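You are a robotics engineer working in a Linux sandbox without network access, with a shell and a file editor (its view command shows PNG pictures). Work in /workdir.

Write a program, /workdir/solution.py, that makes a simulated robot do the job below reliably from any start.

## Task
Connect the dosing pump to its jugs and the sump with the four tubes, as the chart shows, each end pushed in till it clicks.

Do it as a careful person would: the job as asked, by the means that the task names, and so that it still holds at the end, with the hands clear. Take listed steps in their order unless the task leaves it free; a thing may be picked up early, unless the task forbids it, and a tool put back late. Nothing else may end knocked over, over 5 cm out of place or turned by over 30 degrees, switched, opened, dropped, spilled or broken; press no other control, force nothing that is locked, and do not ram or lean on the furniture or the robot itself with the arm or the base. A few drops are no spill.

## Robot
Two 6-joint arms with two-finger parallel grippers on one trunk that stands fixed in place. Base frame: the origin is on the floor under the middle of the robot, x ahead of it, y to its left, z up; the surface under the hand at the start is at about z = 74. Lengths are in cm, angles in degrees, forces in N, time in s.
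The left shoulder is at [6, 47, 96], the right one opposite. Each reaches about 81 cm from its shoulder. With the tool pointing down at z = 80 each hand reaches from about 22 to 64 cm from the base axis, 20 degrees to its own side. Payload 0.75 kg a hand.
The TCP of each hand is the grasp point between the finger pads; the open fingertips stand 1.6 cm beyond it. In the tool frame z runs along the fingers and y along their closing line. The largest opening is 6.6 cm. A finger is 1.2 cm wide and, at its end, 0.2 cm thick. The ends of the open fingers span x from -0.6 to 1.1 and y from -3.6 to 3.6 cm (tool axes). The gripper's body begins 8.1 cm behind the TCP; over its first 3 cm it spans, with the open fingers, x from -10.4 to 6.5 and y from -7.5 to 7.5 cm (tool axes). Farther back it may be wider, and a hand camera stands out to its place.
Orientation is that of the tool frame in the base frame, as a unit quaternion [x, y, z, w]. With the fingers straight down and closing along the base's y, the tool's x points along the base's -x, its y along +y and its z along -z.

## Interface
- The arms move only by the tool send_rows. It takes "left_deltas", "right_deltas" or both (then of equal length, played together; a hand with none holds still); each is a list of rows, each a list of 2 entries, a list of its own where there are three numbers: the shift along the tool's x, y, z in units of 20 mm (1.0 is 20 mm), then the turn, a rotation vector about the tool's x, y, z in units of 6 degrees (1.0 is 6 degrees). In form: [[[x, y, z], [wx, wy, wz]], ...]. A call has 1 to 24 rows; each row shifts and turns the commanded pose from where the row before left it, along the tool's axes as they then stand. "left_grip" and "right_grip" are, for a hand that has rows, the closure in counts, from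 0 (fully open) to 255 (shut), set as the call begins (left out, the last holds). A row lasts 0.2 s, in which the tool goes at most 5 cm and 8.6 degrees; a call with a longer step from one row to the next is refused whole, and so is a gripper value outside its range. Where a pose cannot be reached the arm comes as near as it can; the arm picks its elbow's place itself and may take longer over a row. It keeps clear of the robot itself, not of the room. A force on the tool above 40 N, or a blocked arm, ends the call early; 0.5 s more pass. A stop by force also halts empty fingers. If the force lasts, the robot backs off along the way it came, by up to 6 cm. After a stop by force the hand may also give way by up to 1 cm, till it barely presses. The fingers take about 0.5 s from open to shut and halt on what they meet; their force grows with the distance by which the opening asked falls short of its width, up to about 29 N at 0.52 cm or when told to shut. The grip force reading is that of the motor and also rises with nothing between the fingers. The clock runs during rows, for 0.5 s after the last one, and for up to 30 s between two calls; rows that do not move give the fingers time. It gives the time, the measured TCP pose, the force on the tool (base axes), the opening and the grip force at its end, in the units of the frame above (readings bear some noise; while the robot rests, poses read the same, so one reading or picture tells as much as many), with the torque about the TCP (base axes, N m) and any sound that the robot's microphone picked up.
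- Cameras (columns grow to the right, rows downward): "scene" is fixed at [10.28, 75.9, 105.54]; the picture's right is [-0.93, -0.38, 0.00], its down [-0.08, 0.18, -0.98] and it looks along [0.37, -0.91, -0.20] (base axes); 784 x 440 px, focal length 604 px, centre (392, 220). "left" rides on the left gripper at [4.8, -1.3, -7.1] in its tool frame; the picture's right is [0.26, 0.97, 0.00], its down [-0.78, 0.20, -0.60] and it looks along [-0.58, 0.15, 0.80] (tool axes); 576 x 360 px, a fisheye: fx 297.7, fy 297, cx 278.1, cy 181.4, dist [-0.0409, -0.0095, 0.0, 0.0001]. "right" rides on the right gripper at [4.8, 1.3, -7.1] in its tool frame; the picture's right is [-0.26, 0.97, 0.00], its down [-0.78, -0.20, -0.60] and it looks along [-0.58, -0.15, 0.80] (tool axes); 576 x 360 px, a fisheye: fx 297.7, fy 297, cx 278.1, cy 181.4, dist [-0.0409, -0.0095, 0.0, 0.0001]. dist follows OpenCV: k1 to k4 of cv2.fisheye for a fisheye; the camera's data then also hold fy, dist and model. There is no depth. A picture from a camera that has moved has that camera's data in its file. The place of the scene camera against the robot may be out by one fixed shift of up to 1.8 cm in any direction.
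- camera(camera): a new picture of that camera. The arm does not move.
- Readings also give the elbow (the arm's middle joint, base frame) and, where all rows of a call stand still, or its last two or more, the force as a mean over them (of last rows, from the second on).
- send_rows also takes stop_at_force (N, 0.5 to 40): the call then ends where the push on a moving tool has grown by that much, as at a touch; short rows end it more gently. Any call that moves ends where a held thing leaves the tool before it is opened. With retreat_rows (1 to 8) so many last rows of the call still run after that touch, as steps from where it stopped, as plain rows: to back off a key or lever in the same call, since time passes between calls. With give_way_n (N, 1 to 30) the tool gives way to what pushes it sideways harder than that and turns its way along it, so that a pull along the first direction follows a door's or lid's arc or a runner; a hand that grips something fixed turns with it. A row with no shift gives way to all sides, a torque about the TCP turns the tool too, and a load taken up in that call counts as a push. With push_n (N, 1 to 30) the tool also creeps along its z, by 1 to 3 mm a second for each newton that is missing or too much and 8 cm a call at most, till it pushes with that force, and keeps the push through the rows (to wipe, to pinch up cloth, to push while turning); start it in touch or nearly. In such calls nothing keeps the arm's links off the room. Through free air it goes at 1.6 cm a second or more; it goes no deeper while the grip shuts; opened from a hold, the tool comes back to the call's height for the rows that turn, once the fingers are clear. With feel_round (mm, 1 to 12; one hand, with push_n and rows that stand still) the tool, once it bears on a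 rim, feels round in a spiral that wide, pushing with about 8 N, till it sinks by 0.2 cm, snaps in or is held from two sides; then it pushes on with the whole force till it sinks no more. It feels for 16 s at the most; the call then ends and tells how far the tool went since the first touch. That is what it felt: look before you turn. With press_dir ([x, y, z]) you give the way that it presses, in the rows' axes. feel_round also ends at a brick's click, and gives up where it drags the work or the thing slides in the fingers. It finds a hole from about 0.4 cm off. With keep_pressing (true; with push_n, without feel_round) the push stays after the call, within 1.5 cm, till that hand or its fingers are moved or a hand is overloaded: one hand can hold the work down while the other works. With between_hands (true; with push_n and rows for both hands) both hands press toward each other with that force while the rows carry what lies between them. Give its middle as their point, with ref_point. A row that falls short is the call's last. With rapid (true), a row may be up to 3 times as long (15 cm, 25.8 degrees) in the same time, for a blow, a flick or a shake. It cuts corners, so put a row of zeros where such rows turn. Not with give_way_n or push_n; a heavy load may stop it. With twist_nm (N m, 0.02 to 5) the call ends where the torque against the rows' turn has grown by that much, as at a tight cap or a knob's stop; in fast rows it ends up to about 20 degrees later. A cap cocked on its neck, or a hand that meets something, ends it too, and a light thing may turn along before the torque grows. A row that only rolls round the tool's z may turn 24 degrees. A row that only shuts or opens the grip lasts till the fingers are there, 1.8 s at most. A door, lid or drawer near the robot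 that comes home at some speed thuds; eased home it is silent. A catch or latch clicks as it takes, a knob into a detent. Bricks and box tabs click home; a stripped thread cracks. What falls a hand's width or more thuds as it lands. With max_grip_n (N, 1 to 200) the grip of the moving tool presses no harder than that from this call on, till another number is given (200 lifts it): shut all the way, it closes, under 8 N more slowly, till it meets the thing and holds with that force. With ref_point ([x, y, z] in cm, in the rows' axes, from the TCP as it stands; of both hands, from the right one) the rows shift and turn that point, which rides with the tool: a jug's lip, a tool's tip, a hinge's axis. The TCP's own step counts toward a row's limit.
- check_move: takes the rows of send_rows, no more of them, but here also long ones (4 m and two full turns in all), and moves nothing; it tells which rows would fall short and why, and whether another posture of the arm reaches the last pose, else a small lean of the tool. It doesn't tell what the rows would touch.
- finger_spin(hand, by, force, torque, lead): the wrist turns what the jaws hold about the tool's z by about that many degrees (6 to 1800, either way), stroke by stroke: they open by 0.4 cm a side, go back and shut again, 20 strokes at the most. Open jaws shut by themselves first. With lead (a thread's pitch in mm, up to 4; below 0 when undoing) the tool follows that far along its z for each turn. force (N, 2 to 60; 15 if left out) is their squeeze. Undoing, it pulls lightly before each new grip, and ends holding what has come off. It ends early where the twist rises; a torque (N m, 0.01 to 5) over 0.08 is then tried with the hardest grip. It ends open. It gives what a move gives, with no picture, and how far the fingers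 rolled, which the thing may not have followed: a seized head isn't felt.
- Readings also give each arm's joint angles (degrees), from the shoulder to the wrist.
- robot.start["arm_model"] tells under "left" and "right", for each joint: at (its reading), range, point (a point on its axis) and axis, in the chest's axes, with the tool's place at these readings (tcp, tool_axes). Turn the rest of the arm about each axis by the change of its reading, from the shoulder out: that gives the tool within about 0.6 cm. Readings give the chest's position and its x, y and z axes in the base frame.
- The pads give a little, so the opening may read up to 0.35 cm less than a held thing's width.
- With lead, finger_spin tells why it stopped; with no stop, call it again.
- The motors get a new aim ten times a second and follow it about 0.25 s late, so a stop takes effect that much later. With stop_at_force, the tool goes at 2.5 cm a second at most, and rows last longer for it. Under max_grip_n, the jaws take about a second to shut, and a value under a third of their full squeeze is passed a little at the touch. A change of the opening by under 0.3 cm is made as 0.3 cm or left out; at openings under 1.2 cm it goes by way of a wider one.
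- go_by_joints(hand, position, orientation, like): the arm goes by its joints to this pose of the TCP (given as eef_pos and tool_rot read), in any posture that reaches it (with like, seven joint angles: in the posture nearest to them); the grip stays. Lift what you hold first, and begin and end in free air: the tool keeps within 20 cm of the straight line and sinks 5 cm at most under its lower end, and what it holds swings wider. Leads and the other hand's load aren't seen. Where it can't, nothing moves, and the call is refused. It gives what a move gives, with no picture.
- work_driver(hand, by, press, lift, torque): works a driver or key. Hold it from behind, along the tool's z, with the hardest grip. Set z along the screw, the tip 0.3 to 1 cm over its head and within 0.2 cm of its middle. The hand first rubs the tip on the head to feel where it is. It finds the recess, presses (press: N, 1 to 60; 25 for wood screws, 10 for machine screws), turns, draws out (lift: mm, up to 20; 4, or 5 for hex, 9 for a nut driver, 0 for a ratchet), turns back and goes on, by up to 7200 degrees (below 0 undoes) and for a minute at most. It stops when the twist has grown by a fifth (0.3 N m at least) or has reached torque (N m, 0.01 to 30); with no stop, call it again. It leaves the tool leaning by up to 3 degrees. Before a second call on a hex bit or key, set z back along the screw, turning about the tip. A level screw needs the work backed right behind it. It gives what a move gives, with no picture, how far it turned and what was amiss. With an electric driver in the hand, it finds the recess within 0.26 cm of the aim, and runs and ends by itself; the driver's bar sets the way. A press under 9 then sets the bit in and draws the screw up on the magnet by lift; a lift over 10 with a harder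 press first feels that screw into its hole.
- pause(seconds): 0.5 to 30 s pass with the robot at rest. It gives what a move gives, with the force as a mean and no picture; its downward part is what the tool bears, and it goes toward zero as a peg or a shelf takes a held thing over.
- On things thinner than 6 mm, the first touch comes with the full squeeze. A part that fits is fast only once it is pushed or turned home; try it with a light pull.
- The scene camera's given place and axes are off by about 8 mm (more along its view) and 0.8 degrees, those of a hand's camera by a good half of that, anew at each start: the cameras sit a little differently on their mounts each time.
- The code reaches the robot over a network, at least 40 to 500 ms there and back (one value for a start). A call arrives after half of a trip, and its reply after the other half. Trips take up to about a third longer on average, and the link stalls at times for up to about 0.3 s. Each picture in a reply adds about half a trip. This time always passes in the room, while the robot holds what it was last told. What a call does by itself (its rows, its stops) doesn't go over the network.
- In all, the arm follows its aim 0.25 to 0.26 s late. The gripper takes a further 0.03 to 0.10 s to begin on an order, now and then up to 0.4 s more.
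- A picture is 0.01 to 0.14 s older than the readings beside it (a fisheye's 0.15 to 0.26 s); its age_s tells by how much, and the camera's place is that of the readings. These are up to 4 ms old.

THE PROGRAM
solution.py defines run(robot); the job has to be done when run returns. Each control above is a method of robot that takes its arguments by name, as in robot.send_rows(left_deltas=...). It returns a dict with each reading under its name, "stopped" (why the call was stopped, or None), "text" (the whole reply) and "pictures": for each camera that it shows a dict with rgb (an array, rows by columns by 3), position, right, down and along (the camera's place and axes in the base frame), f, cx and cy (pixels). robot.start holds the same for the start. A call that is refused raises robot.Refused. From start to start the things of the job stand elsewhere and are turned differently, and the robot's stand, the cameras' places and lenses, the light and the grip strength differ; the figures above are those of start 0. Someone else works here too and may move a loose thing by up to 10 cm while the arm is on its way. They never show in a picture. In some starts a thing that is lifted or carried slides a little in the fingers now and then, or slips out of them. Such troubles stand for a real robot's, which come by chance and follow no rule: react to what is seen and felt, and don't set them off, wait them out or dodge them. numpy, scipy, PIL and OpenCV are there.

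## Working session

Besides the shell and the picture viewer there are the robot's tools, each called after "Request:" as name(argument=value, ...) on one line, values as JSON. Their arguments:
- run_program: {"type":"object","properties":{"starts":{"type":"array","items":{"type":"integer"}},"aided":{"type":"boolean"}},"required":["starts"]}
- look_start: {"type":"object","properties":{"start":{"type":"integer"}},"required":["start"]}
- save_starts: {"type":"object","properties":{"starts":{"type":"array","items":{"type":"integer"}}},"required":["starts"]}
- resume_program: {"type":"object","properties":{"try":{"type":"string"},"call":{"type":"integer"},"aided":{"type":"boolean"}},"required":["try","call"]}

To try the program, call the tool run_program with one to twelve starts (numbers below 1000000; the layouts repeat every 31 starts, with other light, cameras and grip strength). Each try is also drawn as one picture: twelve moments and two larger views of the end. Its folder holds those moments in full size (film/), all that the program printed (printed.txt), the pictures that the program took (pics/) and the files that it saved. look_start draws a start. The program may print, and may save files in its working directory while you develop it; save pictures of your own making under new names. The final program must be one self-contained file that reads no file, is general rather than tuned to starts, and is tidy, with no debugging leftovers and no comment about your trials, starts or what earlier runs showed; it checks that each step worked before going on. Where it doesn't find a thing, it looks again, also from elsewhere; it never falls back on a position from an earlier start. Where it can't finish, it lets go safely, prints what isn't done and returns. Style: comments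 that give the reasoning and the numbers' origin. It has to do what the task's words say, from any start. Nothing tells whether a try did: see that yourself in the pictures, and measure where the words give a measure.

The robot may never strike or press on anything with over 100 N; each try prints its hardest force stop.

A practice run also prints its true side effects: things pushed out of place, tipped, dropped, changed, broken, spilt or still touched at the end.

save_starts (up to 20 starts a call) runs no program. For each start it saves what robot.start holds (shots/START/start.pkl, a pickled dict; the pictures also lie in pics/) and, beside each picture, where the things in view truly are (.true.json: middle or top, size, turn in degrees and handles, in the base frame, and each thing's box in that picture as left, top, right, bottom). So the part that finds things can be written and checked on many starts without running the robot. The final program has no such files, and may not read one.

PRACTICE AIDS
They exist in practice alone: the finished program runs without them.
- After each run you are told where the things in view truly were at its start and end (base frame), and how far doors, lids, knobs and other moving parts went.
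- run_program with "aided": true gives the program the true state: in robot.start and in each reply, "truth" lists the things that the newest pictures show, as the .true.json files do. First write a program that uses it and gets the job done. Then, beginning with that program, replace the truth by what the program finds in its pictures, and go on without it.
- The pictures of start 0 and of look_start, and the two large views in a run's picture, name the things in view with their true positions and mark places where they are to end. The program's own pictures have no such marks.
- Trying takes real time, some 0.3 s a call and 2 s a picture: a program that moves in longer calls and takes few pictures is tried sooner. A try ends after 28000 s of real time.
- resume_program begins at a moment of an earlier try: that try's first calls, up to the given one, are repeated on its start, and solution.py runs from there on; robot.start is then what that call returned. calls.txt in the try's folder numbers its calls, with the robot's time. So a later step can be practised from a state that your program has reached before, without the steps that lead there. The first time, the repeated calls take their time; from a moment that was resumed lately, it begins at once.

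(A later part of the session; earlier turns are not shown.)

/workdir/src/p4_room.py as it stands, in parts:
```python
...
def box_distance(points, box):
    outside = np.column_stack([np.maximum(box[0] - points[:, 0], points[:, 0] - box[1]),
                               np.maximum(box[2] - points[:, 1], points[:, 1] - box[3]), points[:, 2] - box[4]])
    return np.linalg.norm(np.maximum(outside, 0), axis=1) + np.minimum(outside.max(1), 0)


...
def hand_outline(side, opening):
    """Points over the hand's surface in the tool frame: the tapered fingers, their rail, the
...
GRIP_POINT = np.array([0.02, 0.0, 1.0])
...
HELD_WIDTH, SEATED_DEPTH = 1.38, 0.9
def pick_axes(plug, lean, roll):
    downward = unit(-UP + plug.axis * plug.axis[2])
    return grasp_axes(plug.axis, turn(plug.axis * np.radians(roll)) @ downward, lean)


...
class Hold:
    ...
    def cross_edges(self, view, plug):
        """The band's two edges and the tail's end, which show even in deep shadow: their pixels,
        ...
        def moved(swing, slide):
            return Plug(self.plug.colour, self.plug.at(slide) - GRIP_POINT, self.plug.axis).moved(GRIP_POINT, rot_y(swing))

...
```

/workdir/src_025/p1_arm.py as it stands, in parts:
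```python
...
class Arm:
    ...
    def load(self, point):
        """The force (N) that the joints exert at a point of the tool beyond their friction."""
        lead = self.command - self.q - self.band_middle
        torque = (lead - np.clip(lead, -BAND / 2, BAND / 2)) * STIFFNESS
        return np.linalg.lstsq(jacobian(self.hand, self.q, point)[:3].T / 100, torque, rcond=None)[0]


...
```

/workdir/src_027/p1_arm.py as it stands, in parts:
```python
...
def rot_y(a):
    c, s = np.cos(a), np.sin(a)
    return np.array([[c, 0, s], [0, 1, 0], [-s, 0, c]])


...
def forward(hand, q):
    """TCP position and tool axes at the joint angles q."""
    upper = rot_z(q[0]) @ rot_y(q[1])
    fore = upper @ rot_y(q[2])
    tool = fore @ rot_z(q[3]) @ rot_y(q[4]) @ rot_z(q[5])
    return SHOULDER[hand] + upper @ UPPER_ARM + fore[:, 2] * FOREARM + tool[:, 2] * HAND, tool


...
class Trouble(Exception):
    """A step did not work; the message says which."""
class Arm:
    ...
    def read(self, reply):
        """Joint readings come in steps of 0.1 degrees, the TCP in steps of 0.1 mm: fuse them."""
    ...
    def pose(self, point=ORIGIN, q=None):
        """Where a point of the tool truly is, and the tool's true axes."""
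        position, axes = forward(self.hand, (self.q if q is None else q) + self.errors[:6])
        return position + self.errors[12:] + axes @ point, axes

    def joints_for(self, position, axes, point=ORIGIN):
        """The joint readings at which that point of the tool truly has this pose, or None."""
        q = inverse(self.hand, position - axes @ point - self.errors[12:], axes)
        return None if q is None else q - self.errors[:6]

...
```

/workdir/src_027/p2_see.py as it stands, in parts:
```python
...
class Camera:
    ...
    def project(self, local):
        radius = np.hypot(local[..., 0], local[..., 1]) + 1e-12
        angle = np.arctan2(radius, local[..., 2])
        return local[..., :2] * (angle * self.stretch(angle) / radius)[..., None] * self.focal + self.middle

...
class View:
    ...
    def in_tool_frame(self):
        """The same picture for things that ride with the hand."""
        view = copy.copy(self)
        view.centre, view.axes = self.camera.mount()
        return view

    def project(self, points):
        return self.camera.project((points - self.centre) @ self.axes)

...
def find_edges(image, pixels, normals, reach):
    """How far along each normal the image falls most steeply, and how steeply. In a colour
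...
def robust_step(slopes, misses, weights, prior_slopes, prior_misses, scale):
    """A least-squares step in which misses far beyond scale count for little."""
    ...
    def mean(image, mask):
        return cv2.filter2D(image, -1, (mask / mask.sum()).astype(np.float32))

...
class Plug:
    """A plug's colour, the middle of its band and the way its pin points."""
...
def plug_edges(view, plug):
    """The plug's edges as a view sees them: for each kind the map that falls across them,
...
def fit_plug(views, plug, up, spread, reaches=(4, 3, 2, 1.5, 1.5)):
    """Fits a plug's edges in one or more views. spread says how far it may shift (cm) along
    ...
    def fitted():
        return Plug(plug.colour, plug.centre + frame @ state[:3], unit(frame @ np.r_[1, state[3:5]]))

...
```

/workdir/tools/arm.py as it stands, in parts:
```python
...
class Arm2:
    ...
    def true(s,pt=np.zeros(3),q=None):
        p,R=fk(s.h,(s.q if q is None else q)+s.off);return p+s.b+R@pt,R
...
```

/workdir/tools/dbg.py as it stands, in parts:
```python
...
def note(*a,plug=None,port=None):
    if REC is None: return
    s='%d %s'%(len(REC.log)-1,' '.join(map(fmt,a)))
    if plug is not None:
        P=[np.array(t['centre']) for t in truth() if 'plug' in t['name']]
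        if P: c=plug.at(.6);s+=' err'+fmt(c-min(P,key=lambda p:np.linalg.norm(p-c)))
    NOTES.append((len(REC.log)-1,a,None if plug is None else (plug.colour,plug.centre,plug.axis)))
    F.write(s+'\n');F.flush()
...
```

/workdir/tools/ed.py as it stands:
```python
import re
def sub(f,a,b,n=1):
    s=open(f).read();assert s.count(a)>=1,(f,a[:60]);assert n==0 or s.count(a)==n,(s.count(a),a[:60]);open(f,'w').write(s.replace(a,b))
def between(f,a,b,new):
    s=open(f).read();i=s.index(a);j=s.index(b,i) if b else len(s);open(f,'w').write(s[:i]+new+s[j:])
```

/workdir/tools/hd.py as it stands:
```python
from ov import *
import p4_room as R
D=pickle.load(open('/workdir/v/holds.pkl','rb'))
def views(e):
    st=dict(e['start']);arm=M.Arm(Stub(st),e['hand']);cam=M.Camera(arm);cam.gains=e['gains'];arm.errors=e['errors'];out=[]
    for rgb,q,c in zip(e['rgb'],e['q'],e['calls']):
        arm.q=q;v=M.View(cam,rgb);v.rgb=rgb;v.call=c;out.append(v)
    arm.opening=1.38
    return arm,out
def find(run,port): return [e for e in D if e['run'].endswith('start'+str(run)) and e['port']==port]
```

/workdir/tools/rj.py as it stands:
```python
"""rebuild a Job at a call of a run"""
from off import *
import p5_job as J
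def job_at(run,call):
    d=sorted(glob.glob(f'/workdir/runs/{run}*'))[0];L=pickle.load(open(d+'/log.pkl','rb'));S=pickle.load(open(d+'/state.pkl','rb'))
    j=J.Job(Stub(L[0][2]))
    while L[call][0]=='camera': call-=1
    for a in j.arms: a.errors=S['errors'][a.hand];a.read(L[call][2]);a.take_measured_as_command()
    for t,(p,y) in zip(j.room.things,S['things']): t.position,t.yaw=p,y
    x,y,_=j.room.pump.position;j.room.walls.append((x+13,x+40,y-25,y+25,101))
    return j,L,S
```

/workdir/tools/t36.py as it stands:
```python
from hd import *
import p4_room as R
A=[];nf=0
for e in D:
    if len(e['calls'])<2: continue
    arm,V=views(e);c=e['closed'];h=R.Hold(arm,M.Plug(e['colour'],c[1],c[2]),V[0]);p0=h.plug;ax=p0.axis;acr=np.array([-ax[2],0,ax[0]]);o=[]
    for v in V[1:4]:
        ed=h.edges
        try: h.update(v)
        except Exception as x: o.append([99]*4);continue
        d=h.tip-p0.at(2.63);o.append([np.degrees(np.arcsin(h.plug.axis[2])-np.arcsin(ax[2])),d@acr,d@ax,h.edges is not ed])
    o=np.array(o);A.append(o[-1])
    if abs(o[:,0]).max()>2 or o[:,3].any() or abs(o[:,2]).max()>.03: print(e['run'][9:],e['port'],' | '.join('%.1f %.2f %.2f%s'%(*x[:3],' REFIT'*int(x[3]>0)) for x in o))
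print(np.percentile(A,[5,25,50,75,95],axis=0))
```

```bash
cd /workdir/tools; cat > t37.py <<'EOF'
from hd import *
CH=pickle.load(open('/workdir/v/ch.pkl','rb'));E=[e for e in D if len(e['calls'])>=2];cache={};A=[]
for e,c in zip(E,CH):
    if e['run'] not in cache: cache={e['run']:[r[2].get('truth') for r in pickle.load(open(f"/workdir/runs/{e['run']}/log.pkl",'rb'))]}
    T=cache[e['run']][e['calls'][1]];arm,V=views(e);arm.q=e['q'][1];p=M.Plug('',*e['held'][0][1:3]).moved(*arm.pose())
    P=[t for t in T if 'plug' in t['name']]
    if not P: continue
    t=min(P,key=lambda t:np.linalg.norm(np.array(t['centre'])-p.at(.6)))
    if np.linalg.norm(np.array(t['centre'])-p.at(.6))>1.2: continue
    b=np.nanmean(c[3][:,:2]);A.append((b,t['tilt'],np.degrees(np.arccos(-p.axis[2]))))
    if b<-.6: print(e['run'][9:],e['port'],'band %.1f tail %.1f tilt %d pred %.1f'%(b,np.nanmean(c[3][:,2]),t['tilt'],A[-1][2]))
A=np.array(A)
for lo,hi in((-.2,1),(-.5,-.2),(-1,-.5),(-1.5,-1),(-3,-1.5)):
    m=(A[:,0]>lo)&(A[:,0]<=hi);print(lo,hi,m.sum(),A[m].mean(0),np.sqrt((A[m,1]**2).mean()))
EOF
python t37.py 2>&1 | grep -v -i warn
```

```text
100 buffer jug band -0.7 tail -0.0 tilt 3 pred 0.1
100 sump A band -1.8 tail 0.0 tilt 4 pred 0.3
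103 buffer jug band -1.5 tail 0.1 tilt 6 pred 0.9
103 calcium jug band -1.2 tail -0.3 tilt 4 pred 0.2
103 sump B band -1.1 tail 0.1 tilt 3 pred 0.2
104 calcium jug band -1.3 tail -0.3 tilt 4 pred 0.3
104 sump B band -1.7 tail 0.4 tilt 4 pred 0.4
105 buffer jug band -2.0 tail 0.6 tilt 7 pred 0.3
105 sump B band -1.6 tail -0.1 tilt 4 pred 0.2
95 calcium jug band -1.1 tail 2.2 tilt 7 pred 0.3
95 sump A band -0.8 tail 0.5 tilt 2 pred 0.1
95 sump B band -1.1 tail -0.1 tilt 3 pred 0.3
96 calcium jug band -1.8 tail -0.6 tilt 6 pred 0.1
99 buffer jug band -0.7 tail -0.1 tilt 2 pred 0.3
99 calcium jug band -1.0 tail -0.2 tilt 2 pred 0.2
111 buffer jug band -1.5 tail -0.3 tilt 4 pred 0.4
111 sump B band -1.7 tail -0.3 tilt 5 pred 0.1
113 calcium jug band -0.7 tail -0.1 tilt 2 pred 0.4
113 buffer jug band -1.6 tail -0.3 tilt 4 pred 0.2
113 sump A band -1.0 tail 0.2 tilt 2 pred 0.2
120 sump B band -1.7 tail -0.6 tilt 4 pred 0.2
132 sump A band -2.3 tail 0.0 tilt 5 pred 0.1
134 sump B band -1.0 tail 0.4 tilt 3 pred 0.4
-0.2 1 153 [-0.04  1.05  0.3 ] 1.2260782902638026
-0.5 -0.2 52 [-0.3  1.   0.3] 1.1094003924504583
-1 -0.5 8 [-0.8   2.12  0.22] 2.207940216581962
-1.5 -1 7 [-1.24  4.43  0.38] 4.644505202002531
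-3 -1.5 9 [-1.82  4.78  0.2 ] 4.8876260995383936
```

```bash
cd /workdir/tools; cat > e6.py <<'EOF'
from ed import *
f='/workdir/src/p4_room.py'
between(f,'class Hold:','def pick_options','''def cross_edges(view, plug):
    """The band's two edges and the tail's end, which show even in deep shadow: their pixels,
    their normals, and how far along those the picture has them (NaN where it has not)."""
    found = []
    for kind in (0, 1, 4):
        image, points, tangents, outward = plug_edges(view, plug)[kind]
        pixels, normals = view.project(points), view.normals(points, tangents, outward)[0]
        offset, steepness = find_edges(image, pixels, normals, 5)
        found.append(np.column_stack([pixels, normals, np.where(steepness > 1.5, offset, np.nan)]))
    found = np.vstack(found)
    return found[:, :2], found[:, 2:4], found[:, 4]


class Hold:
    """How a plug lies in the fingers, in the tool frame, kept up to date from the pictures."""

    def __init__(self, arm, expected, view):
        self.arm, self.plug = arm, expected
        self.check_grip()
        self.fit(view.in_tool_frame())

    @property
    def tip(self):
        return self.plug.at(PIN_TIP)

    def check_grip(self):
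        if abs(self.arm.opening - HELD_WIDTH) > 0.3:
            raise Trouble("the plug is not in the fingers")

    def fit(self, view):
        # It may slide along the pads and swing between them, but hardly toward either.
        fits = [fit_plug([view], self.plug, np.array([0, 1.0, 0]), (0.5, 0.4, 0.08, 10, 2), reaches)
                for reaches in ((5, 3, 2, 1.5, 1.5), (16, 12, 8, 5, 3, 2, 1.5, 1.5))]
        plug = fits[1] if fits[1].score > fits[0].score + 0.05 else fits[0]
        note("held", plug.centre, plug.axis, [f.score for f in fits], plug=plug.moved(*self.arm.pose()))  # DEBUG
        # In shadow few edges show; a weak fit will do if it is what was expected.
        as_expected = np.linalg.norm(plug.centre - self.plug.centre) < 0.35 and plug.axis @ self.plug.axis > 0.995
        self.plug = self.fitted = plug
        self.edges = cross_edges(view, plug)[2]
        if plug.score < (0.25 if as_expected else 0.42):
            raise Trouble("the plug lies askew in the fingers")

    def shifted(self, swing, slide):
        plug = Plug(self.fitted.colour, self.fitted.at(slide) - GRIP_POINT, self.fitted.axis)
        return plug.moved(GRIP_POINT, rot_y(swing))

    def update(self, view):
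        """The first fit, against the plain table, is better than any in the shadow over a port.
        So the shifts of the edges since then tell how far the hanging tube has swung the plug,
        often by some 5 degrees. Only a real slide, which they do not explain, needs a new fit."""
        self.check_grip()
        view = view.in_tool_frame()
        pixels, normals, offsets = cross_edges(view, self.fitted)
        misses = np.nan_to_num(offsets - self.edges, nan=99)
        rows = np.column_stack([((cross_edges(view, self.shifted(*change))[0] - pixels) * normals).sum(1) * 100
                                for change in np.eye(2) / 100])
        change = robust_step(rows, misses, np.ones(len(rows)), np.diag([1 / 0.07, 1 / 0.015]), np.zeros(2), 1.0)
        note("hold change", np.degrees(change[0]), change[1], np.mean(abs(misses - rows @ change) < 1))  # DEBUG
        if np.mean(abs(misses - rows @ change) < 1) > 0.5:
            self.plug = self.shifted(*change)
        else:
            self.fit(view)


''')
EOF
python e6.py; python t36.py
```

```text
100 buffer jug -2.5 -0.09 0.01 | -1.9 -0.07 0.00 | -1.9 -0.07 0.00
100 calcium jug -2.3 -0.08 0.01 | -2.2 -0.08 0.01 | -2.4 -0.09 0.01
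100 sump A -4.0 -0.15 -0.01 | -3.9 -0.15 -0.00 | -3.7 -0.14 -0.01
103 buffer jug -4.1 -0.15 -0.00 | -3.9 -0.14 0.00 | -3.9 -0.14 -0.00
103 calcium jug -2.5 -0.09 -0.01 | -2.4 -0.09 -0.01 | -2.1 -0.08 -0.01
103 sump B -3.0 -0.11 0.00 | -2.6 -0.10 -0.00 | -2.7 -0.10 -0.00
104 calcium jug -4.1 -0.15 0.01 | -3.3 -0.12 0.00
104 sump B -4.2 -0.15 -0.00 | -4.0 -0.15 0.00 | -4.0 -0.15 -0.00
105 buffer jug -6.7 -0.25 -0.00 | -6.3 -0.23 -0.00 | -6.5 -0.24 -0.00
105 sump B -4.1 -0.16 -0.00 | -3.7 -0.14 -0.00 | -3.0 -0.11 -0.00
95 calcium jug -3.5 -0.13 -0.00 | -3.4 -0.13 -0.00 | -3.5 -0.13 -0.00
95 sump B -2.7 -0.09 0.00 | -2.8 -0.10 0.00 | -2.6 -0.09 0.00
96 calcium jug -3.7 -0.14 -0.00 | -3.8 -0.15 -0.00 | -4.2 -0.16 -0.00
99 buffer jug -1.9 -0.07 0.00 | -1.8 -0.07 -0.00 | -2.0 -0.07 0.00
99 calcium jug -2.1 -0.08 -0.01 | -2.1 -0.08 -0.01 | -2.3 -0.08 -0.00
111 buffer jug -4.4 -0.17 0.01 | -4.2 -0.16 0.00 | -4.3 -0.16 0.00
111 sump B -4.2 -0.15 0.00 | -4.2 -0.15 -0.00 | -4.1 -0.15 -0.00
113 buffer jug -3.6 -0.13 -0.00 | -3.6 -0.14 -0.00 | -3.7 -0.14 -0.00
113 sump A -2.4 -0.09 0.00 | -2.3 -0.09 -0.00 | -2.3 -0.09 -0.00
120 sump B -3.8 -0.15 -0.01 | -3.8 -0.15 -0.00 | -3.7 -0.15 -0.00
132 sump A -5.2 -0.20 -0.00 | -5.0 -0.19 -0.01 | -5.2 -0.20 -0.00
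134 sump B -4.1 -0.15 0.01 | -4.1 -0.15 0.01 | -3.6 -0.14 0.01
[[-3.39 -0.13 -0.    0.  ]
 [-0.79 -0.03 -0.    0.  ]
 [-0.34 -0.01  0.    0.  ]
 [-0.12 -0.    0.    0.  ]
 [ 0.19  0.01  0.01  0.  ]]
```

```bash
cd /workdir/tools; cat > t38.py <<'EOF'
from hd import *
import p4_room as R,copy
res={}
for e in D[::5]:
    if len(e['calls'])<4: continue
    arm,V=views(e);c=e['closed'];h=R.Hold(arm,M.Plug(e['colour'],c[1],c[2]),V[0]);g=copy.copy(h);g.update(V[3]);ax=g.plug.axis;acr=np.array([-ax[2],0,ax[0]])
    for case in((.05,0,0),(.1,0,0),(.2,0,0),(.4,0,0),(-.2,0,0),(-.4,0,0),(0,.15,0),(0,-.15,0),(0,-.3,0),(0,0,10),(0,0,-10),(0,0,20),(0,0,-20)):
        k=copy.copy(h);p=h.shifted(np.radians(-case[2]),-case[0]);p.centre=p.centre-acr*case[1];k.plug=k.fitted=p
        try:
            for v in V[1:4]: k.update(v)
            d=k.tip-g.tip;res.setdefault(case,[]).append((d@acr,d@ax,k.fitted is not p,0))
        except R.Trouble: res.setdefault(case,[]).append((np.nan,np.nan,1,1))
for c,r in res.items():
    r=np.array(r,float);print(c,'across',np.nanpercentile(r[:,0],[5,50,95]),'along',np.nanpercentile(r[:,1],[5,50,95]),'refit %.2f fail %.2f'%tuple(r[:,2:].mean(0)))
EOF
python t38.py
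```

```text
(0.05, 0, 0) across [0.08 0.11 0.13] along [-0.05 -0.04 -0.03] refit 0.00 fail 0.00
(0.1, 0, 0) across [0.18 0.24 0.29] along [-0.12 -0.1  -0.08] refit 0.05 fail 0.00
(0.2, 0, 0) across [-0.11 -0.01  0.46] along [-0.25 -0.01  0.01] refit 0.74 fail 0.05
(0.4, 0, 0) across [-1.36 -0.06  0.05] along [-0.02  0.01  0.06] refit 1.00 fail 0.17
(-0.2, 0, 0) across [-0.62 -0.39  0.03] along [-0.01  0.03  0.13] refit 0.71 fail 0.07
(-0.4, 0, 0) across [-1.3  -0.44  0.02] along [-0.01  0.02  0.06] refit 1.00 fail 0.67
(0, 0.15, 0) across [-0.21 -0.19 -0.16] along [-0.01 -0.    0.01] refit 0.00 fail 0.00
(0, -0.15, 0) across [0.18 0.2  0.24] along [-0.02 -0.01  0.  ] refit 0.00 fail 0.00
(0, -0.3, 0) across [0.37 0.42 0.48] along [-0.04 -0.02 -0.01] refit 0.00 fail 0.00
(0, 0, 10) across [0.05 0.07 0.11] along [-0.02 -0.01 -0.01] refit 0.00 fail 0.00
(0, 0, -10) across [-0.1  -0.06 -0.04] along [0.01 0.02 0.02] refit 0.00 fail 0.00
(0, 0, 20) across [-0.11  0.    0.36] along [-0.07 -0.01  0.01] refit 0.95 fail 0.05
(0, 0, -20) across [-0.32 -0.23 -0.  ] along [-0.    0.04  0.05] refit 0.45 fail 0.07
```

```bash
cd /workdir/tools; cat > e6.py <<'EOF'
from ed import *
f='/workdir/src/p4_room.py'
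between(f,'class Hold:','def pick_options','''class Hold:
    """How a plug lies in the fingers, in the tool frame, kept up to date from the pictures."""

    def __init__(self, arm, expected, view):
        self.arm, view = arm, view.in_tool_frame()
        self.check_grip()
        # It may slide along the pads and swing between them, but hardly toward either.
        fits = [fit_plug([view], expected, np.array([0, 1.0, 0]), (0.5, 0.4, 0.08, 10, 2), reaches)
                for reaches in ((5, 3, 2, 1.5, 1.5), (16, 12, 8, 5, 3, 2, 1.5, 1.5))]
        self.plug = self.first = plug = fits[1] if fits[1].score > fits[0].score + 0.05 else fits[0]
        self.edges = cross_edges(view, plug)[2]
        note("held", plug.centre, plug.axis, [f.score for f in fits], plug=plug.moved(*arm.pose()))  # DEBUG
        # In shadow few edges show; a weak fit will do if it is what was expected.
        as_expected = np.linalg.norm(plug.centre - expected.centre) < 0.35 and plug.axis @ expected.axis > 0.995
        if plug.score < (0.25 if as_expected else 0.42):
            raise Trouble("the plug lies askew in the fingers")

    @property
    def tip(self):
        return self.plug.at(PIN_TIP)

    def check_grip(self):
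        if abs(self.arm.opening - HELD_WIDTH) > 0.3:
            raise Trouble("the plug is not in the fingers")

    def shifted(self, swing, slide):
        plug = Plug(self.first.colour, self.first.at(slide) - GRIP_POINT, self.first.axis)
        return plug.moved(GRIP_POINT, rot_y(swing))

    def update(self, view):
        """The first fit, against the plain table, is better than any in the shadow over a port.
        So only the edges' shifts since then are used. The hanging tube often swings the plug by
        some 5 degrees, which shifts the band alone; a slide shifts the tail's end as well."""
        self.check_grip()
        view, results = view.in_tool_frame(), []
        for slide in (0, 0.14, -0.14, 0.28, -0.28, 0.42, -0.42):
            pixels, normals, offsets = cross_edges(view, self.shifted(0, slide))
            misses = np.nan_to_num(offsets - self.edges, nan=99)
            rows = np.column_stack([((cross_edges(view, self.shifted(*step))[0] - pixels) * normals).sum(1) * 100
                                    for step in np.eye(2) / 100 + [0, slide]])
            slid = slide or 1.3 < abs(np.median(misses[-4:])) < 9
            change = robust_step(rows, misses, np.ones(len(rows)), np.diag([1 / 0.07, 1 / (0.3 if slid else 0.015)]),
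                                 np.zeros(2), 1.0)
            agree = abs(misses - rows @ change) < 1
            results.append((agree.mean() + agree[-4:].mean() / 4 - abs(slide) / 2, tuple(change + [0, slide])))
        share, change = max(results)
        note("hold change", np.degrees(change[0]), change[1], share)  # DEBUG
        if share < 0.45:
            raise Trouble("the plug has slipped in the fingers")
        self.plug = self.shifted(*change)


''')
EOF
python e6.py; sed -i 's/h.edges is not ed/0/' t36.py; python t36.py; sed -i 's/k.fitted/k.first/g' t38.py; python t38.py
```

```text
0 pump A in -2.1 -0.08 0.03 | 0.0 0.00 0.00 | -0.2 -0.01 0.01
14 pump B in -1.8 -0.08 0.03 | -2.2 -0.10 0.03 | 0.1 0.00 0.01
100 buffer jug -2.5 -0.09 0.01 | -1.9 -0.07 0.00 | -2.3 -0.09 0.01
100 calcium jug -2.3 -0.08 0.01 | -2.2 -0.08 0.01 | -2.4 -0.09 0.01
100 sump A -4.0 -0.15 -0.01 | -3.9 -0.15 -0.00 | -3.7 -0.14 -0.01
101 sump B -2.2 -0.09 0.03 | 0.1 0.00 0.01 | 0.0 0.00 0.00
103 buffer jug -4.1 -0.15 -0.00 | -3.9 -0.14 0.00 | -3.9 -0.14 -0.00
103 calcium jug -2.5 -0.09 -0.01 | -2.4 -0.09 -0.01 | -0.9 -0.03 -0.01
103 sump B -3.0 -0.11 0.00 | -2.6 -0.10 -0.00 | -2.7 -0.10 -0.00
104 calcium jug -4.1 -0.15 0.01 | -3.3 -0.12 0.00
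104 sump B -2.6 -0.10 0.01 | -4.0 -0.15 0.00 | -2.8 -0.10 0.01
105 buffer jug -6.7 -0.25 -0.00 | -5.9 -0.22 -0.01 | -6.1 -0.23 -0.01
105 pump B out -1.3 -0.05 0.03 | -1.9 -0.08 0.04 | 0.1 0.00 0.01
109 sump B -2.5 -0.09 0.02 | -2.6 -0.09 0.02 | -2.0 -0.07 0.01
95 calcium jug -6.5 -0.25 0.02 | -6.2 -0.24 0.01 | -7.2 -0.28 0.03
95 sump A -2.1 -0.08 0.00 | -1.7 -0.06 -0.00 | -1.8 -0.06 -0.00
95 sump B -2.3 -0.08 -0.00 | -2.8 -0.10 0.00 | -2.6 -0.09 0.00
96 calcium jug -3.7 -0.14 -0.00 | -1.4 -0.05 -0.00 | -1.4 -0.06 -0.00
96 sump B -0.7 -0.03 0.01 | -0.3 -0.01 0.00 | -2.0 -0.08 0.02
99 buffer jug -1.9 -0.07 0.00 | -1.8 -0.07 -0.00 | -2.0 -0.07 0.00
99 calcium jug -2.1 -0.08 -0.01 | -2.1 -0.08 -0.01 | -2.3 -0.08 -0.00
111 buffer jug -4.4 -0.17 0.01 | -4.2 -0.16 0.00 | -4.3 -0.16 0.00
111 sump B -4.2 -0.15 0.00 | -2.1 -0.08 -0.01 | -4.1 -0.15 -0.00
113 buffer jug -3.6 -0.13 -0.00 | -3.6 -0.14 -0.00 | -3.7 -0.14 -0.00
113 sump A -2.4 -0.09 0.00 | -2.3 -0.09 -0.00 | -2.3 -0.09 -0.00
116 sump B -1.1 -0.04 0.01 | -2.0 -0.07 0.02 | -4.4 -0.16 0.05
120 sump B -1.5 -0.06 -0.00 | -3.8 -0.15 -0.00 | -3.7 -0.15 -0.00
132 sump A -5.2 -0.20 -0.00 | -5.0 -0.19 -0.01 | -5.2 -0.20 -0.00
132 sump B -2.4 -0.09 0.02 | -0.9 -0.03 0.00 | -1.4 -0.05 0.01
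134 sump A -3.5 -0.13 0.03 | -3.9 -0.15 0.04 | -1.0 -0.04 0.01
134 sump B -4.1 -0.15 0.01 | -4.1 -0.15 0.01 | -3.6 -0.14 0.01
[[-3.07 -0.11 -0.01  0.  ]
 [-0.9  -0.03 -0.    0.  ]
 [-0.36 -0.01  0.    0.  ]
 [-0.12 -0.    0.    0.  ]
 [ 0.28  0.01  0.01  0.  ]]
(0.05, 0, 0) across [-0.04 -0.    0.03] along [-0.01 -0.    0.01] refit 0.00 fail 0.00
(0.1, 0, 0) across [-0.05 -0.01  0.03] along [-0.01  0.    0.01] refit 0.00 fail 0.00
(0.2, 0, 0) across [-0.05 -0.01  0.03] along [-0.03 -0.    0.01] refit 0.00 fail 0.00
(0.4, 0, 0) across [-0.03 -0.    0.03] along [-0.01 -0.    0.01] refit 0.00 fail 0.00
(-0.2, 0, 0) across [-0.03  0.    0.03] along [-0.01  0.03  0.04] refit 0.00 fail 0.00
(-0.4, 0, 0) across [-0.03 -0.01  0.02] along [-0.    0.    0.01] refit 0.00 fail 0.00
(0, 0.15, 0) across [-0.25 -0.19 -0.15] along [-0.01  0.    0.01] refit 0.00 fail 0.00
(0, -0.15, 0) across [0.16 0.2  0.24] along [-0.02 -0.01  0.01] refit 0.00 fail 0.00
(0, -0.3, 0) across [0.35 0.41 0.48] along [-0.05 -0.02  0.01] refit 0.00 fail 0.00
(0, 0, 10) across [0.06 0.18 0.35] along [-0.12 -0.06 -0.01] refit 0.00 fail 0.00
(0, 0, -10) across [-0.21 -0.08 -0.04] along [0.01 0.02 0.05] refit 0.00 fail 0.00
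(0, 0, 20) across [0.41 0.58 0.77] along [-0.4  -0.28 -0.17] refit 0.24 fail 0.24
(0, 0, -20) across [-0.4  -0.3  -0.22] along [0.05 0.07 0.09] refit 0.00 fail 0.00
```

```bash
cd /workdir/tools; cat > e6.py <<'EOF'
from ed import *
f='/workdir/src/p4_room.py'
between(f,'        view, results = view.in_tool_frame(), []','def pick_options','''        view, results = view.in_tool_frame(), []
        for slide in (0, 0.14, -0.14, 0.28, -0.28, 0.42, -0.42):
            pixels, normals, offsets = cross_edges(view, self.shifted(0, slide))
            misses = np.nan_to_num(offsets - self.edges, nan=99)
            rows = np.column_stack([((cross_edges(view, self.shifted(*step))[0] - pixels) * normals).sum(1) * 100
                                    for step in np.eye(2) / 100 + [0, slide]])
            spread = (0.15, 0.3) if slide or 1.3 < abs(np.median(misses[-4:])) < 9 else (0.08, 0.015)
            change = robust_step(rows, misses, np.ones(len(rows)), np.diag(1 / np.array(spread)), np.zeros(2), 1.0)
            results.append((np.mean(abs(misses - rows @ change) < 1), tuple(change + [0, slide])))
            if results[-1][0] > 0.65:
                break
        share, change = max(results)
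        note("hold change", np.degrees(change[0]), change[1], share)  # DEBUG
        if share < 0.4:
            raise Trouble("the plug has slipped in the fingers")
        self.plug = self.shifted(*change)


''')
EOF
python e6.py; cat >> t36.py <<'EOF'
EOF
sed -i 's/^A=\[\];nf=0/A=[];SH=[];R.note=lambda *a,**k:SH.append(a[3]) if a[0]=="hold change" else 0/' t36.py; echo 'print(np.percentile(SH,[0,.5,1,5,25,50]))' >> t36.py;  python t36.py; python t38.py
```

```text
100 buffer jug -2.6 -0.10 0.01 | -1.9 -0.07 0.00 | -2.0 -0.08 0.00
100 calcium jug -2.4 -0.09 0.01 | -2.3 -0.08 0.01 | -2.5 -0.09 0.02
100 sump A -4.0 -0.15 -0.01 | -4.0 -0.15 -0.00 | -3.8 -0.14 -0.01
103 buffer jug -4.2 -0.15 -0.00 | -4.0 -0.14 0.00 | -4.0 -0.14 -0.00
103 calcium jug -2.5 -0.09 -0.01 | -2.5 -0.09 -0.01 | -2.2 -0.08 -0.01
103 sump B -3.1 -0.12 0.00 | -2.7 -0.10 -0.00 | -2.8 -0.11 -0.00
104 calcium jug -4.3 -0.16 0.01 | -3.4 -0.13 0.00
104 sump B -4.2 -0.16 -0.00 | -4.1 -0.15 0.00 | -4.1 -0.15 -0.00
105 buffer jug -7.0 -0.26 -0.00 | -6.5 -0.24 -0.00 | -7.7 -0.28 0.00
105 sump B -4.2 -0.16 -0.00 | -3.8 -0.15 -0.00 | -3.0 -0.12 -0.00
95 calcium jug -8.5 -0.33 0.03 | -8.5 -0.34 0.03 | -8.8 -0.35 0.03
95 sump B -2.8 -0.09 0.00 | -2.9 -0.10 0.00 | -2.7 -0.09 0.00
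96 calcium jug -3.8 -0.14 -0.00 | -3.9 -0.15 -0.00 | -4.3 -0.16 -0.00
99 buffer jug -1.9 -0.07 0.00 | -1.8 -0.07 0.00 | -2.1 -0.08 0.00
99 calcium jug -2.2 -0.08 -0.01 | -2.2 -0.08 -0.01 | -2.3 -0.09 -0.00
111 buffer jug -4.6 -0.17 0.01 | -4.4 -0.16 0.00 | -4.4 -0.17 0.00
111 sump B -4.3 -0.16 0.00 | -4.3 -0.16 -0.00 | -4.2 -0.15 -0.00
113 buffer jug -3.6 -0.14 -0.00 | -3.7 -0.14 -0.00 | -3.7 -0.14 -0.00
113 sump A -2.4 -0.09 0.00 | -2.4 -0.09 -0.00 | -2.4 -0.09 -0.00
116 sump B -1.1 -0.04 0.01 | -2.9 -0.10 0.02 | -4.3 -0.16 0.05
120 sump B -3.9 -0.16 -0.00 | -3.9 -0.16 -0.00 | -3.8 -0.15 -0.00
132 sump A -5.4 -0.21 -0.00 | -5.1 -0.20 -0.00 | -5.4 -0.21 -0.00
134 sump B -4.2 -0.16 0.01 | -4.3 -0.16 0.01 | -3.8 -0.14 0.01
[[-3.77 -0.14 -0.    0.  ]
 [-0.82 -0.03 -0.    0.  ]
 [-0.35 -0.01  0.    0.  ]
 [-0.12 -0.    0.    0.  ]
 [ 0.2   0.01  0.01  0.  ]]
[0.69 0.69 0.73 0.81 0.88 0.96]
(0.05, 0, 0) across [-0.05 -0.01  0.03] along [-0.01  0.    0.01] refit 0.00 fail 0.00
(0.1, 0, 0) across [-0.06 -0.01  0.03] along [-0.01  0.    0.01] refit 0.00 fail 0.00
(0.2, 0, 0) across [-0.07 -0.03  0.02] along [-0.03 -0.02  0.  ] refit 0.00 fail 0.00
(0.4, 0, 0) across [-0.05 -0.01  0.03] along [-0.01  0.    0.01] refit 0.00 fail 0.00
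(-0.2, 0, 0) across [-0.05 -0.01  0.04] along [0.   0.03 0.05] refit 0.00 fail 0.00
(-0.4, 0, 0) across [-0.05 -0.01  0.02] along [-0.    0.01  0.02] refit 0.00 fail 0.00
(0, 0.15, 0) across [-0.24 -0.19 -0.16] along [-0.01 -0.    0.02] refit 0.00 fail 0.00
(0, -0.15, 0) across [0.18 0.2  0.24] along [-0.02 -0.01 -0.  ] refit 0.00 fail 0.00
(0, -0.3, 0) across [0.38 0.42 0.48] along [-0.05 -0.02 -0.  ] refit 0.00 fail 0.00
(0, 0, 10) across [0.03 0.09 0.19] along [-0.08 -0.03 -0.  ] refit 0.00 fail 0.00
(0, 0, -10) across [-0.13 -0.06 -0.04] along [0.01 0.02 0.04] refit 0.00 fail 0.00
(0, 0, 20) across [0.22 0.35 0.67] along [-0.35 -0.13 -0.04] refit 0.00 fail 0.00
(0, 0, -20) across [-0.32 -0.24 -0.18] along [0.04 0.07 0.08] refit 0.00 fail 0.00
```

```bash
cd /workdir/tools; grep -H "out of reach" ../runs/02[57]*/notes.txt | cut -c1-140; cat > t39.py <<'EOF'
from rj import *
for d in sorted(glob.glob('/workdir/runs/02[57]*')):
    run=d.split('/')[-1];j,L,S=job_at(run,0);N=S['notes'];out=[]
    W=[i for i,n in enumerate(N) if n[1][0]=='way']
    for a,b in zip(W,W[1:]+[len(N)]):
        seg=N[a:b];w=seg[0][1][2];arm=j.left if w[1]=='left' else j.right
        pv=[n for n in seg if n[1][0]=='pick view'];plug=J.Plug(*pv[-1][2]) if pv else J.Plug('',w[2],w[3])
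        lean,roll,op=w[4];q=arm.joints_for(plug.at(J.GRIP_ALONG),J.pick_axes(plug,lean,roll),J.GRIP_POINT)
        if q is None: continue
        o=J.hand_outline(arm.side,op);r=[]
        for p,ax in (J.forward(arm.hand,q),arm.pose(J.ORIGIN,q)): r.append(min(J.box_distance(p+o@ax.T,w_).min() for w_ in j.room.walls[:2]))
        bad=any('out of reach' in str(n[1]) for n in seg)
        if bad or min(r)<2.5: out.append('%.1f/%.1f%s'%(*r,'!'*bad))
    if out: print(run,*out)
EOF
python t39.py
```

```text
../runs/025_start103/notes.txt:223 P: sump A: the right arm stopped: out of reach
../runs/025_start103/notes.txt:232 P: sump A: the right arm stopped: out of reach
../runs/025_start103/notes.txt:241 P: sump A: the right arm stopped: out of reach
../runs/025_start103/notes.txt:250 P: sump A: the right arm stopped: out of reach
../runs/025_start103/notes.txt:259 P: sump A: the right arm stopped: out of reach
../runs/025_start103/notes.txt:268 P: sump A: the right arm stopped: out of reach
../runs/025_start103/notes.txt:277 P: sump A: the right arm stopped: out of reach
../runs/025_start104/notes.txt:57 P: buffer jug: the left arm stopped: out of reach
../runs/025_start104/notes.txt:71 P: buffer jug: the right arm stopped: out of reach
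../runs/025_start104/notes.txt:84 P: buffer jug: the left arm stopped: out of reach
../runs/025_start104/notes.txt:96 P: buffer jug: the right arm stopped: out of reach
../runs/025_start104/notes.txt:107 P: buffer jug: the left arm stopped: out of reach
../runs/025_start104/notes.txt:119 P: buffer jug: the right arm stopped: out of reach
../runs/025_start104/notes.txt:358 P: sump A: the right arm stopped: out of reach
../runs/025_start104/notes.txt:369 P: sump A: the right arm stopped: out of reach
../runs/025_start104/notes.txt:380 P: sump A: the right arm stopped: out of reach
../runs/025_start104/notes.txt:391 P: sump A: the right arm stopped: out of reach
../runs/025_start104/notes.txt:402 P: sump A: the right arm stopped: out of reach
../runs/025_start104/notes.txt:413 P: sump A: the right arm stopped: out of reach
../runs/025_start104/notes.txt:424 P: sump A: the right arm stopped: out of reach
../runs/025_start98/notes.txt:55 P: buffer jug: the left arm stopped: out of reach
../runs/025_start98/notes.txt:64 P: buffer jug: the left arm stopped: out of reach
../runs/025_start98/notes.txt:73 P: buffer jug: the left arm stopped: out of reach
../runs/025_start98/notes.txt:82 P: buffer jug: the left arm stopped: out of reach
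../runs/025_start98/notes.txt:91 P: buffer jug: the left arm stopped: out of reach
../runs/025_start98/notes.txt:100 P: buffer jug: the left arm stopped: out of reach
../runs/025_start98/notes.txt:109 P: buffer jug: the left arm stopped: out of reach
../runs/025_start98/notes.txt:118 P: calcium jug: the right arm stopped: out of reach
../runs/025_start98/notes.txt:129 P: calcium jug: the right arm stopped: out of reach
../runs/025_start98/notes.txt:140 P: calcium jug: the right arm stopped: out of reach
../runs/025_start98/notes.txt:151 P: calcium jug: the right arm stopped: out of reach
../runs/025_start98/notes.txt:162 P: calcium jug: the right arm stopped: out of reach
../runs/025_start98/notes.txt:173 P: calcium jug: the right arm stopped: out of reach
../runs/025_start98/notes.txt:184 P: calcium jug: the right arm stopped: out of reach
../runs/025_start98/notes.txt:190 P: sump A: the right arm stopped: out of reach
../runs/025_start98/notes.txt:199 P: sump A: the right arm stopped: out of reach
../runs/025_start98/notes.txt:208 P: sump A: the right arm stopped: out of reach
../runs/025_start98/notes.txt:217 P: sump A: the right arm stopped: out of reach
../runs/025_start98/notes.txt:228 P: sump A: the right arm stopped: out of reach
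../runs/025_start98/notes.txt:237 P: sump A: the right arm stopped: out of reach
../runs/025_start98/notes.txt:246 P: sump A: the right arm stopped: out of reach
../runs/027_start123/notes.txt:58 P: buffer jug: the left arm stopped: out of reach
../runs/027_start134/notes.txt:223 P: sump A: the right arm stopped: out of reach
../runs/027_start135/notes.txt:244 P: sump A: the right arm stopped: out of reach
../runs/027_start135/notes.txt:255 P: sump A: the right arm stopped: out of reach
../runs/027_start135/notes.txt:266 P: sump A: the right arm stopped: out of reach
../runs/027_start135/notes.txt:278 P: sump A: the right arm stopped: out of reach
025_start103 -0.5/-0.2! -0.5/-0.2! -0.6/-0.3! -0.5/-0.2! -0.5/-0.2! -0.6/-0.3! -0.6/-0.3!
025_start104 -1.8/-1.7! -2.2/-2.0! -1.7/-1.6! -2.2/-2.0! -1.8/-1.7! -2.2/-2.0! 1.4/1.6 0.2/1.6! 0.2/1.6! 0.2/1.6! 0.3/1.7! 0.3/1.6! 0.2/1.6! 0.2/1.6!
025_start96 2.0/2.3
025_start98 -2.1/-1.9! -2.2/-1.9! -2.1/-1.9! -2.2/-1.9! -2.1/-1.9! -2.1/-1.9! -2.2/-1.9! -0.1/-0.5! -0.1/-0.5! -0.2/-0.6! -0.1/-0.5! -0.1/-0.5! -0.1/-0.5! -0.1/-0.5! -0.4/-0.6! -0.4/-0.6! -0.4/-0.6! -0.4/-0.6! -0.5/-0.6! -0.4/-0.6! -0.4/-0.6!
027_start116 1.4/1.9
027_start120 1.7/1.6 2.3/1.4
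027_start123 -0.1/0.7! 0.6/1.5 2.4/1.7
027_start127 3.0/2.3
027_start129 1.6/1.6 1.4/1.8 2.3/2.4
027_start134 0.6/0.7! 1.3/1.4
027_start135 1.0/2.0 2.4/2.4 0.3/1.6! 0.3/1.5! 0.2/1.5! 1.4/2.5! 1.7/2.6
```

```bash
cd /workdir/tools; python notes.py 027_start135 266 292 | cut -c1-170; cat > t40.py <<'EOF'
from rj import *
for run,c in (('027_start135',278),('027_start135',266),('027_start134',223),('027_start123',58)):
    j,L,S=job_at(run,c)
    for k in range(c-2,c+1):
        if L[k][0]!='camera' and 'out of reach' in L[k][2]['text']:
            print(run,k,[l for l in L[k][2]['text'].splitlines() if 'reach' in l],len(L[k][1].get('right_deltas',L[k][1].get('left_deltas'))),{a:b for a,b in L[k][1].items() if 'delt' not in a})
            h='left' if 'left_deltas' in L[k][1] else 'right';arm=j.left if h=='left' else j.right;arm.read(L[k][2])
            for op in (2,3.2,6.6):
                o=J.hand_outline(arm.side,op);p,ax=J.forward(h,arm.q);dd=J.box_distance(p+o@ax.T,j.room.walls[1]);print('  ',op,p,dd.min(),o[dd.argmin()],(p+o@ax.T)[dd.argmin()],np.degrees(arm.q))
EOF
python t40.py
```

```text
## 027_start135
266 P: sump A: the right arm stopped: out of reach
270 new? ()
272 new? (([25.47 -11.78 74.57] [-.02 1.00 .03] .92) ([30.10 -11.71 74.59] [-.02 1.00 .01] .90))
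272 way sump A (2.37 right [25.47 -11.78 74.57] [-.02 1.00 .03] (40 10 2.40) True 1.00)
274 pick view [.01 -.01 .02] [-.02 1.00 .03] .96 err[.27 .21 -.19]
276 pick view [.02 -.03 .06] [-.01 1.00 .03] .84 err[.28 .19 -.16]
278 P: sump A: the right arm stopped: out of reach
282 new? ()
284 new? (([25.47 -11.80 74.62] [-.02 1.00 .02] .94) ([30.09 -11.70 74.64] [-.02 1.00 .06] .87))
284 way sump A (3.21 right [25.47 -11.80 74.62] [-.02 1.00 .02] (33 10 2.40) True 1.00)
286 pick view [.01 .01 .02] [-.02 1.00 .03] .96 err[.26 .21 -.15]
288 pick view [.01 .02 .01] [-.01 1.00 .02] .90 err[.27 .22 -.16]
027_start135 278 ["right hand out of reach, approached as far as the arm can: row 3 (row 3: the arm would meet the robot's body; short by 0.5 cm and 0.0 degrees)"] 4 {}
   2 [ 24.04 -11.55  77.14] 1.387506723240648 [-3.5 -7.5 -7.5] [ 17.89 -19.64  81.76] [ 46.11  28.44 128.31  91.41  35.42  51.33]
   3.2 [ 24.04 -11.55  77.14] 1.387506723240648 [-3.5 -7.5 -7.5] [ 17.89 -19.64  81.76] [ 46.11  28.44 128.31  91.41  35.42  51.33]
   6.6 [ 24.04 -11.55  77.14] 1.387506723240648 [-3.5 -7.5 -7.5] [ 17.89 -19.64  81.76] [ 46.11  28.44 128.31  91.41  35.42  51.33]
027_start135 266 ["right hand out of reach, approached as far as the arm can: row 1 (row 1: the arm would meet the robot's body; short by 1.4 cm and 1.0 degrees)"] 2 {}
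   2 [ 23.93 -11.15  79.16] 0.704925864369951 [-3.5 -7.5 -7.5] [ 17.2  -19.46  82.4 ] [ 49.44  23.03 132.53 103.39  29.9   37.2 ]
   3.2 [ 23.93 -11.15  79.16] 0.704925864369951 [-3.5 -7.5 -7.5] [ 17.2  -19.46  82.4 ] [ 49.44  23.03 132.53 103.39  29.9   37.2 ]
   6.6 [ 23.93 -11.15  79.16] 0.704925864369951 [-3.5 -7.5 -7.5] [ 17.2  -19.46  82.4 ] [ 49.44  23.03 132.53 103.39  29.9   37.2 ]
027_start134 223 ["right hand out of reach, approached as far as the arm can: row 2 (row 2: the arm would meet the robot's body; short by 0.4 cm and 0.0 degrees)"] 4 {}
   2 [ 23.26 -20.45  78.18] 0.5689782827576266 [-3.5 -7.5 -7.5] [ 17.07 -28.67  82.52] [ 32.89  21.61 142.66  90.3   40.3   36.62]
   3.2 [ 23.26 -20.45  78.18] 0.5689782827576266 [-3.5 -7.5 -7.5] [ 17.07 -28.67  82.52] [ 32.89  21.61 142.66  90.3   40.3   36.62]
   6.6 [ 23.26 -20.45  78.18] 0.5689782827576266 [-3.5 -7.5 -7.5] [ 17.07 -28.67  82.52] [ 32.89  21.61 142.66  90.3   40.3   36.62]
027_start123 58 ["left hand out of reach, approached as far as the arm can: row 3 (row 3: the arm would meet the robot's body; short by 0.5 cm and 0.0 degrees)"] 5 {}
   2 [24.84  2.76 77.91] -0.09391592908543345 [-3.5  7.5 -7.5] [16.41  8.7  82.19] [ -59.75   31.08  118.54 -115.01   19.4   -54.81]
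   3.2 [24.84  2.76 77.91] -0.09391592908543345 [-3.5  7.5 -7.5] [16.41  8.7  82.19] [ -59.75   31.08  118.54 -115.01   19.4   -54.81]
   6.6 [24.84  2.76 77.91] -0.09391592908543345 [-3.5  7.5 -7.5] [16.41  8.7  82.19] [ -59.75   31.08  118.54 -115.01   19.4   -54.81]
```

```bash
cd /workdir/tools; python notes.py 024,025,027 | grep -E "^##|^[0-9]+ sump" | awk '/^##/{printf "\n%s:",$2;next}{printf " %s%s %s",$3,$4,$6; for(i=7;i<=NF;i++) if($i~/^n-?[0-9]/) printf " %s",$i; printf ";"}' | cut -c1-200; echo; cat t30.py
```

```text
024_start0: AR (27,-23) n110; BR (38,-21) n110;
024_start1: AR (33,-18) n110; BR (45,-17); BR (45,-16) n110;
024_start13: AR (31,-10) n110; BR (35,-2) n100;
024_start14: AR (29,-23) n110; BR (37,-18) n90;
024_start19: AR (31,-12) n110; BR (39,-0) n100;
024_start4: AR (25,7) n110; BR (34,-4) n100;
025_start100: AR (35,-4) n110; BR (41,-10); BR (43,-9) n100;
025_start101: AR (30,-18) n110; BR (42,-16) n110;
025_start102: AR (30,-16) n110; BR (41,-14); BR (37,-14) n110;
025_start103: AR (24,-21); AR (24,-21); AR (24,-21); AR (24,-21); AR (24,-21); AR (24,-21); AR (24,-21); BR (38,-15); BR (38,-15); BR (34,-15) n110;
025_start104: AR (25,-12); AR (25,-12); AR (25,-12); AR (25,-12); AR (25,-12); AR (25,-12); AR (25,-12); BR (35,-25) n100;
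025_start105: AR (32,-14) n110; BR (40,-9) n110;
025_start108: AR (32,-17) n110; BR (39,-12) n100;
025_start109: AR (32,-13) n110; BR (40,-9) n110;
025_start95: AR (29,-26) n110; BR (40,-18) n100;
025_start96: AR (28,-29) n110; BR (40,-22); BR (41,-24) n90;
025_start98: AR (23,-34); AR (23,-34); AR (23,-34); AR (23,-34); AR (23,-34); AR (23,-34); AR (23,-34); BR (30,-25) n100;
025_start99: AR (29,-29) n110; BR (41,-18) n110;
027_start110: BR (39,-6) n110; AL (41,1); AR (38,1) n80; AR (42,-18) n80; AR (40,-18) n50;
027_start111: AR (30,-9) n110; BR (40,-9) n110;
027_start113: AR (30,-19) n110; BR (39,-18) n110;
027_start116: AR (26,-5) n90; BR (35,-2) n100;
027_start118: AR (29,-19); AR (29,-19) n70; BR (39,-9) n100;
027_start120: AR (26,-23) n110; BR (29,-12) n110;
027_start123: AR (25,-11) n110; BR (33,-9) n110;
027_start127: AR (28,-29) n110; BR (40,-22); BR (41,-24) n100;
027_start129: AR (27,-33) n-110; BR (30,-25) n100;
027_start132: AR (30,-18) n110; BR (42,-16) n110;
027_start134: AR (24,-21); AR (24,-21) n110; BR (38,-15); BR (38,-15) n100;
027_start135: AR (25,-12); AR (25,-12); AR (26,-12); AR (25,-12); AR (25,-12) n70; BR (35,-25) n100;

"""choose() for each tube right after the survey, from saved surveys"""
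from off import *
import p5_job as J,time
from rj import job_at
for run in sys.argv[1].split(','):
    j,L,S=job_at(run,50);P=[n for n in S['notes'] if n[1][0]=='plugs'][0][1][1]
    j.room.plugs=[J.Plug(c,p,J.heading(b)) for c,p,b in P]
    for first,second,plugs in j.plan():
        j.room.plugs=[p for p in j.room.plugs if p not in plugs];t=time.time()
        arm,plug,grasp,lead,direct=j.choose(plugs,first,None,second)
        o=J.insert_options(j.room,arm,J.ideal_hold(plug.colour,grasp[0]),first,lead)
        print(run,first.name,first.centre[:2],arm.hand,plug.centre[:2],'h%.0f'%J.bearing(plug.axis),grasp,'curl',lead.curl,lead.toward[:2],direct,o[:1],'%.1fs'%(time.time()-t));first.taken=second.taken=True
```

```bash
cd /workdir/tools; grep -E "^[0-9]+ plugs" ../runs/027_start110/notes.txt; ls ../runs/027_start110 ../runs/027_start110/film; ls ../shots | tr '\n' ' '; python - <<'EOF'
import json,glob
for s in range(31):
    f=glob.glob(f'/workdir/shots/{s}/pics/*scene*.true.json')
    if not f: continue
    T=json.load(open(f[0]));T=T if isinstance(T,list) else T.get('things',T)
    P=[(t['name'][0],t['centre']) for t in T if 'plug' in t['name']]
    print(s,' '.join('%s%.0f,%.0f'%(c,p[0],p[1]) for c,p in sorted(P,key=lambda x:(x[1][1]>3,x[1][0]))))
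EOF
```

```text
50 plugs ((red [40.72 16.39 74.69] -98.41) (red [45.29 15.96 74.70] -94.22) (red [45.94 1.08 74.70] 94.91) (blue [28.31 11.34 74.71] -104.52) (blue [32.83 10.33 74.72] -103.14) (red [41.32 0.60 74.72] 93.56) (blue [38.92 -6.45 74.68] 52.87) (blue [42.69 -9.07 74.69] 50.16))
../runs/027_start110:
calls.txt
film
film.png
log.pkl
notes.txt
pics
printed.txt
solution.py
state.pkl

../runs/027_start110/film:
00_0s.png
01_55s.png
02_98s.png
03_157s.png
04_226s.png
05_356s.png
06_495s.png
07_718s.png
08_842s.png
09_1062s.png
10_1261s.png
11_1510s.png
0 1 10 11 12 13 14 15 16 17 18 19 2 20 21 22 23 24 25 26 27 28 29 3 30 4 5 6 7 8 9 0 r26,-23 r29,-5 r31,-23 r33,-6 b37,-20 b42,-21 b29,9 b33,9
1 r33,-16 b34,-1 b38,-2 r38,-17 r42,2 b45,-16 b48,-16 r50,6
2 r29,-26 r34,-24 r40,-4 b41,-17 b45,-19 r45,-3 b29,10 b34,11
3 r28,-29 b30,-12 b34,-11 r34,-25 b40,-22 b44,-25 r40,6 r44,4
4 b34,-4 b38,-6 r24,7 b28,22 r28,8 b33,22 r36,16 r41,17
5 r22,-34 b23,2 r25,-13 r27,-33 b27,2 b29,-25 r30,-12 b34,-23
6 r29,-29 b32,-5 r33,-15 r34,-30 b36,-4 r37,-16 b41,-18 b46,-18
7 r35,-3 r39,-1 b41,-10 b45,-8 b32,11 b35,13 r40,10 r44,9
8 r30,-17 r35,-16 r36,-1 r40,0 b42,-15 b47,-16 b34,11 b38,13
9 b29,-5 r30,-16 b34,-4 r34,-15 b40,-13 r41,0 r44,-2 b45,-13
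10 r24,-20 r28,-20 r31,-9 b34,3 r35,-9 b38,-14 b42,-14 b27,4
11 b23,-1 r25,-11 b28,-0 r30,-11 r34,-11 b35,-24 r38,-10 b39,-25
12 r32,-13 r37,-14 b39,-1 b40,-8 b44,1 b44,-8 r39,7 r44,7
13 r31,-10 b35,-2 r37,-12 b40,-2 r45,2 r49,2 b35,5 b40,5
14 r29,-22 r33,-10 r34,-24 b37,-17 r38,-11 b39,-4 b41,-18 b43,-6
15 r32,-17 r36,-18 r37,0 b39,-11 r41,-2 b44,-12 b33,18 b37,16
16 r32,-13 r37,-10 r39,1 b40,-8 r44,0 b45,-8 b30,4 b34,4
17 b40,-6 r42,1 b44,-8 r46,2 b29,11 b33,10 r41,16 r46,16
18 r30,-8 r34,-7 r39,2 b40,-9 r43,1 b44,-9 b33,12 b37,11
19 r31,-12 b33,3 r36,-13 b40,0 b44,-1 b28,5 r38,7 r42,8
20 r30,-18 b32,3 r33,-10 r34,-18 b36,1 r37,-10 b40,-18 b44,-18
21 r30,-3 r34,-4 b40,-3 b44,-1 b34,6 b38,4 r41,10 r45,11
22 r31,-12 r35,-14 b40,-5 r44,2 b44,-4 b31,18 b35,16 r41,5
23 r26,-5 r30,-4 b35,-2 b40,-2 b27,18 b31,16 r36,5 r40,7
24 r29,-26 r33,-12 r34,-25 r38,-12 b39,-5 b39,-24 b44,-6 b44,-24
25 r29,-19 r31,-19 r35,-3 b39,-9 r39,-3 b43,-11 b32,8 b36,8
26 r30,-15 b32,-5 r34,-13 b36,-3 r41,-12 b42,-18 r46,-10 b47,-18
27 r27,-22 b30,2 b30,-11 r31,-23 b33,-9 r38,-4 r43,-4 b25,3
28 r31,-21 b35,-9 r36,-22 b39,-10 r40,1 r44,0 b29,9 b33,8
29 r37,-16 b38,-4 r42,-17 b42,-7 r44,3 b37,15 r39,4 b42,15
30 r24,-10 b26,3 r29,-11 b33,-8 r36,2 b37,-7 r40,-0 b30,4
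```

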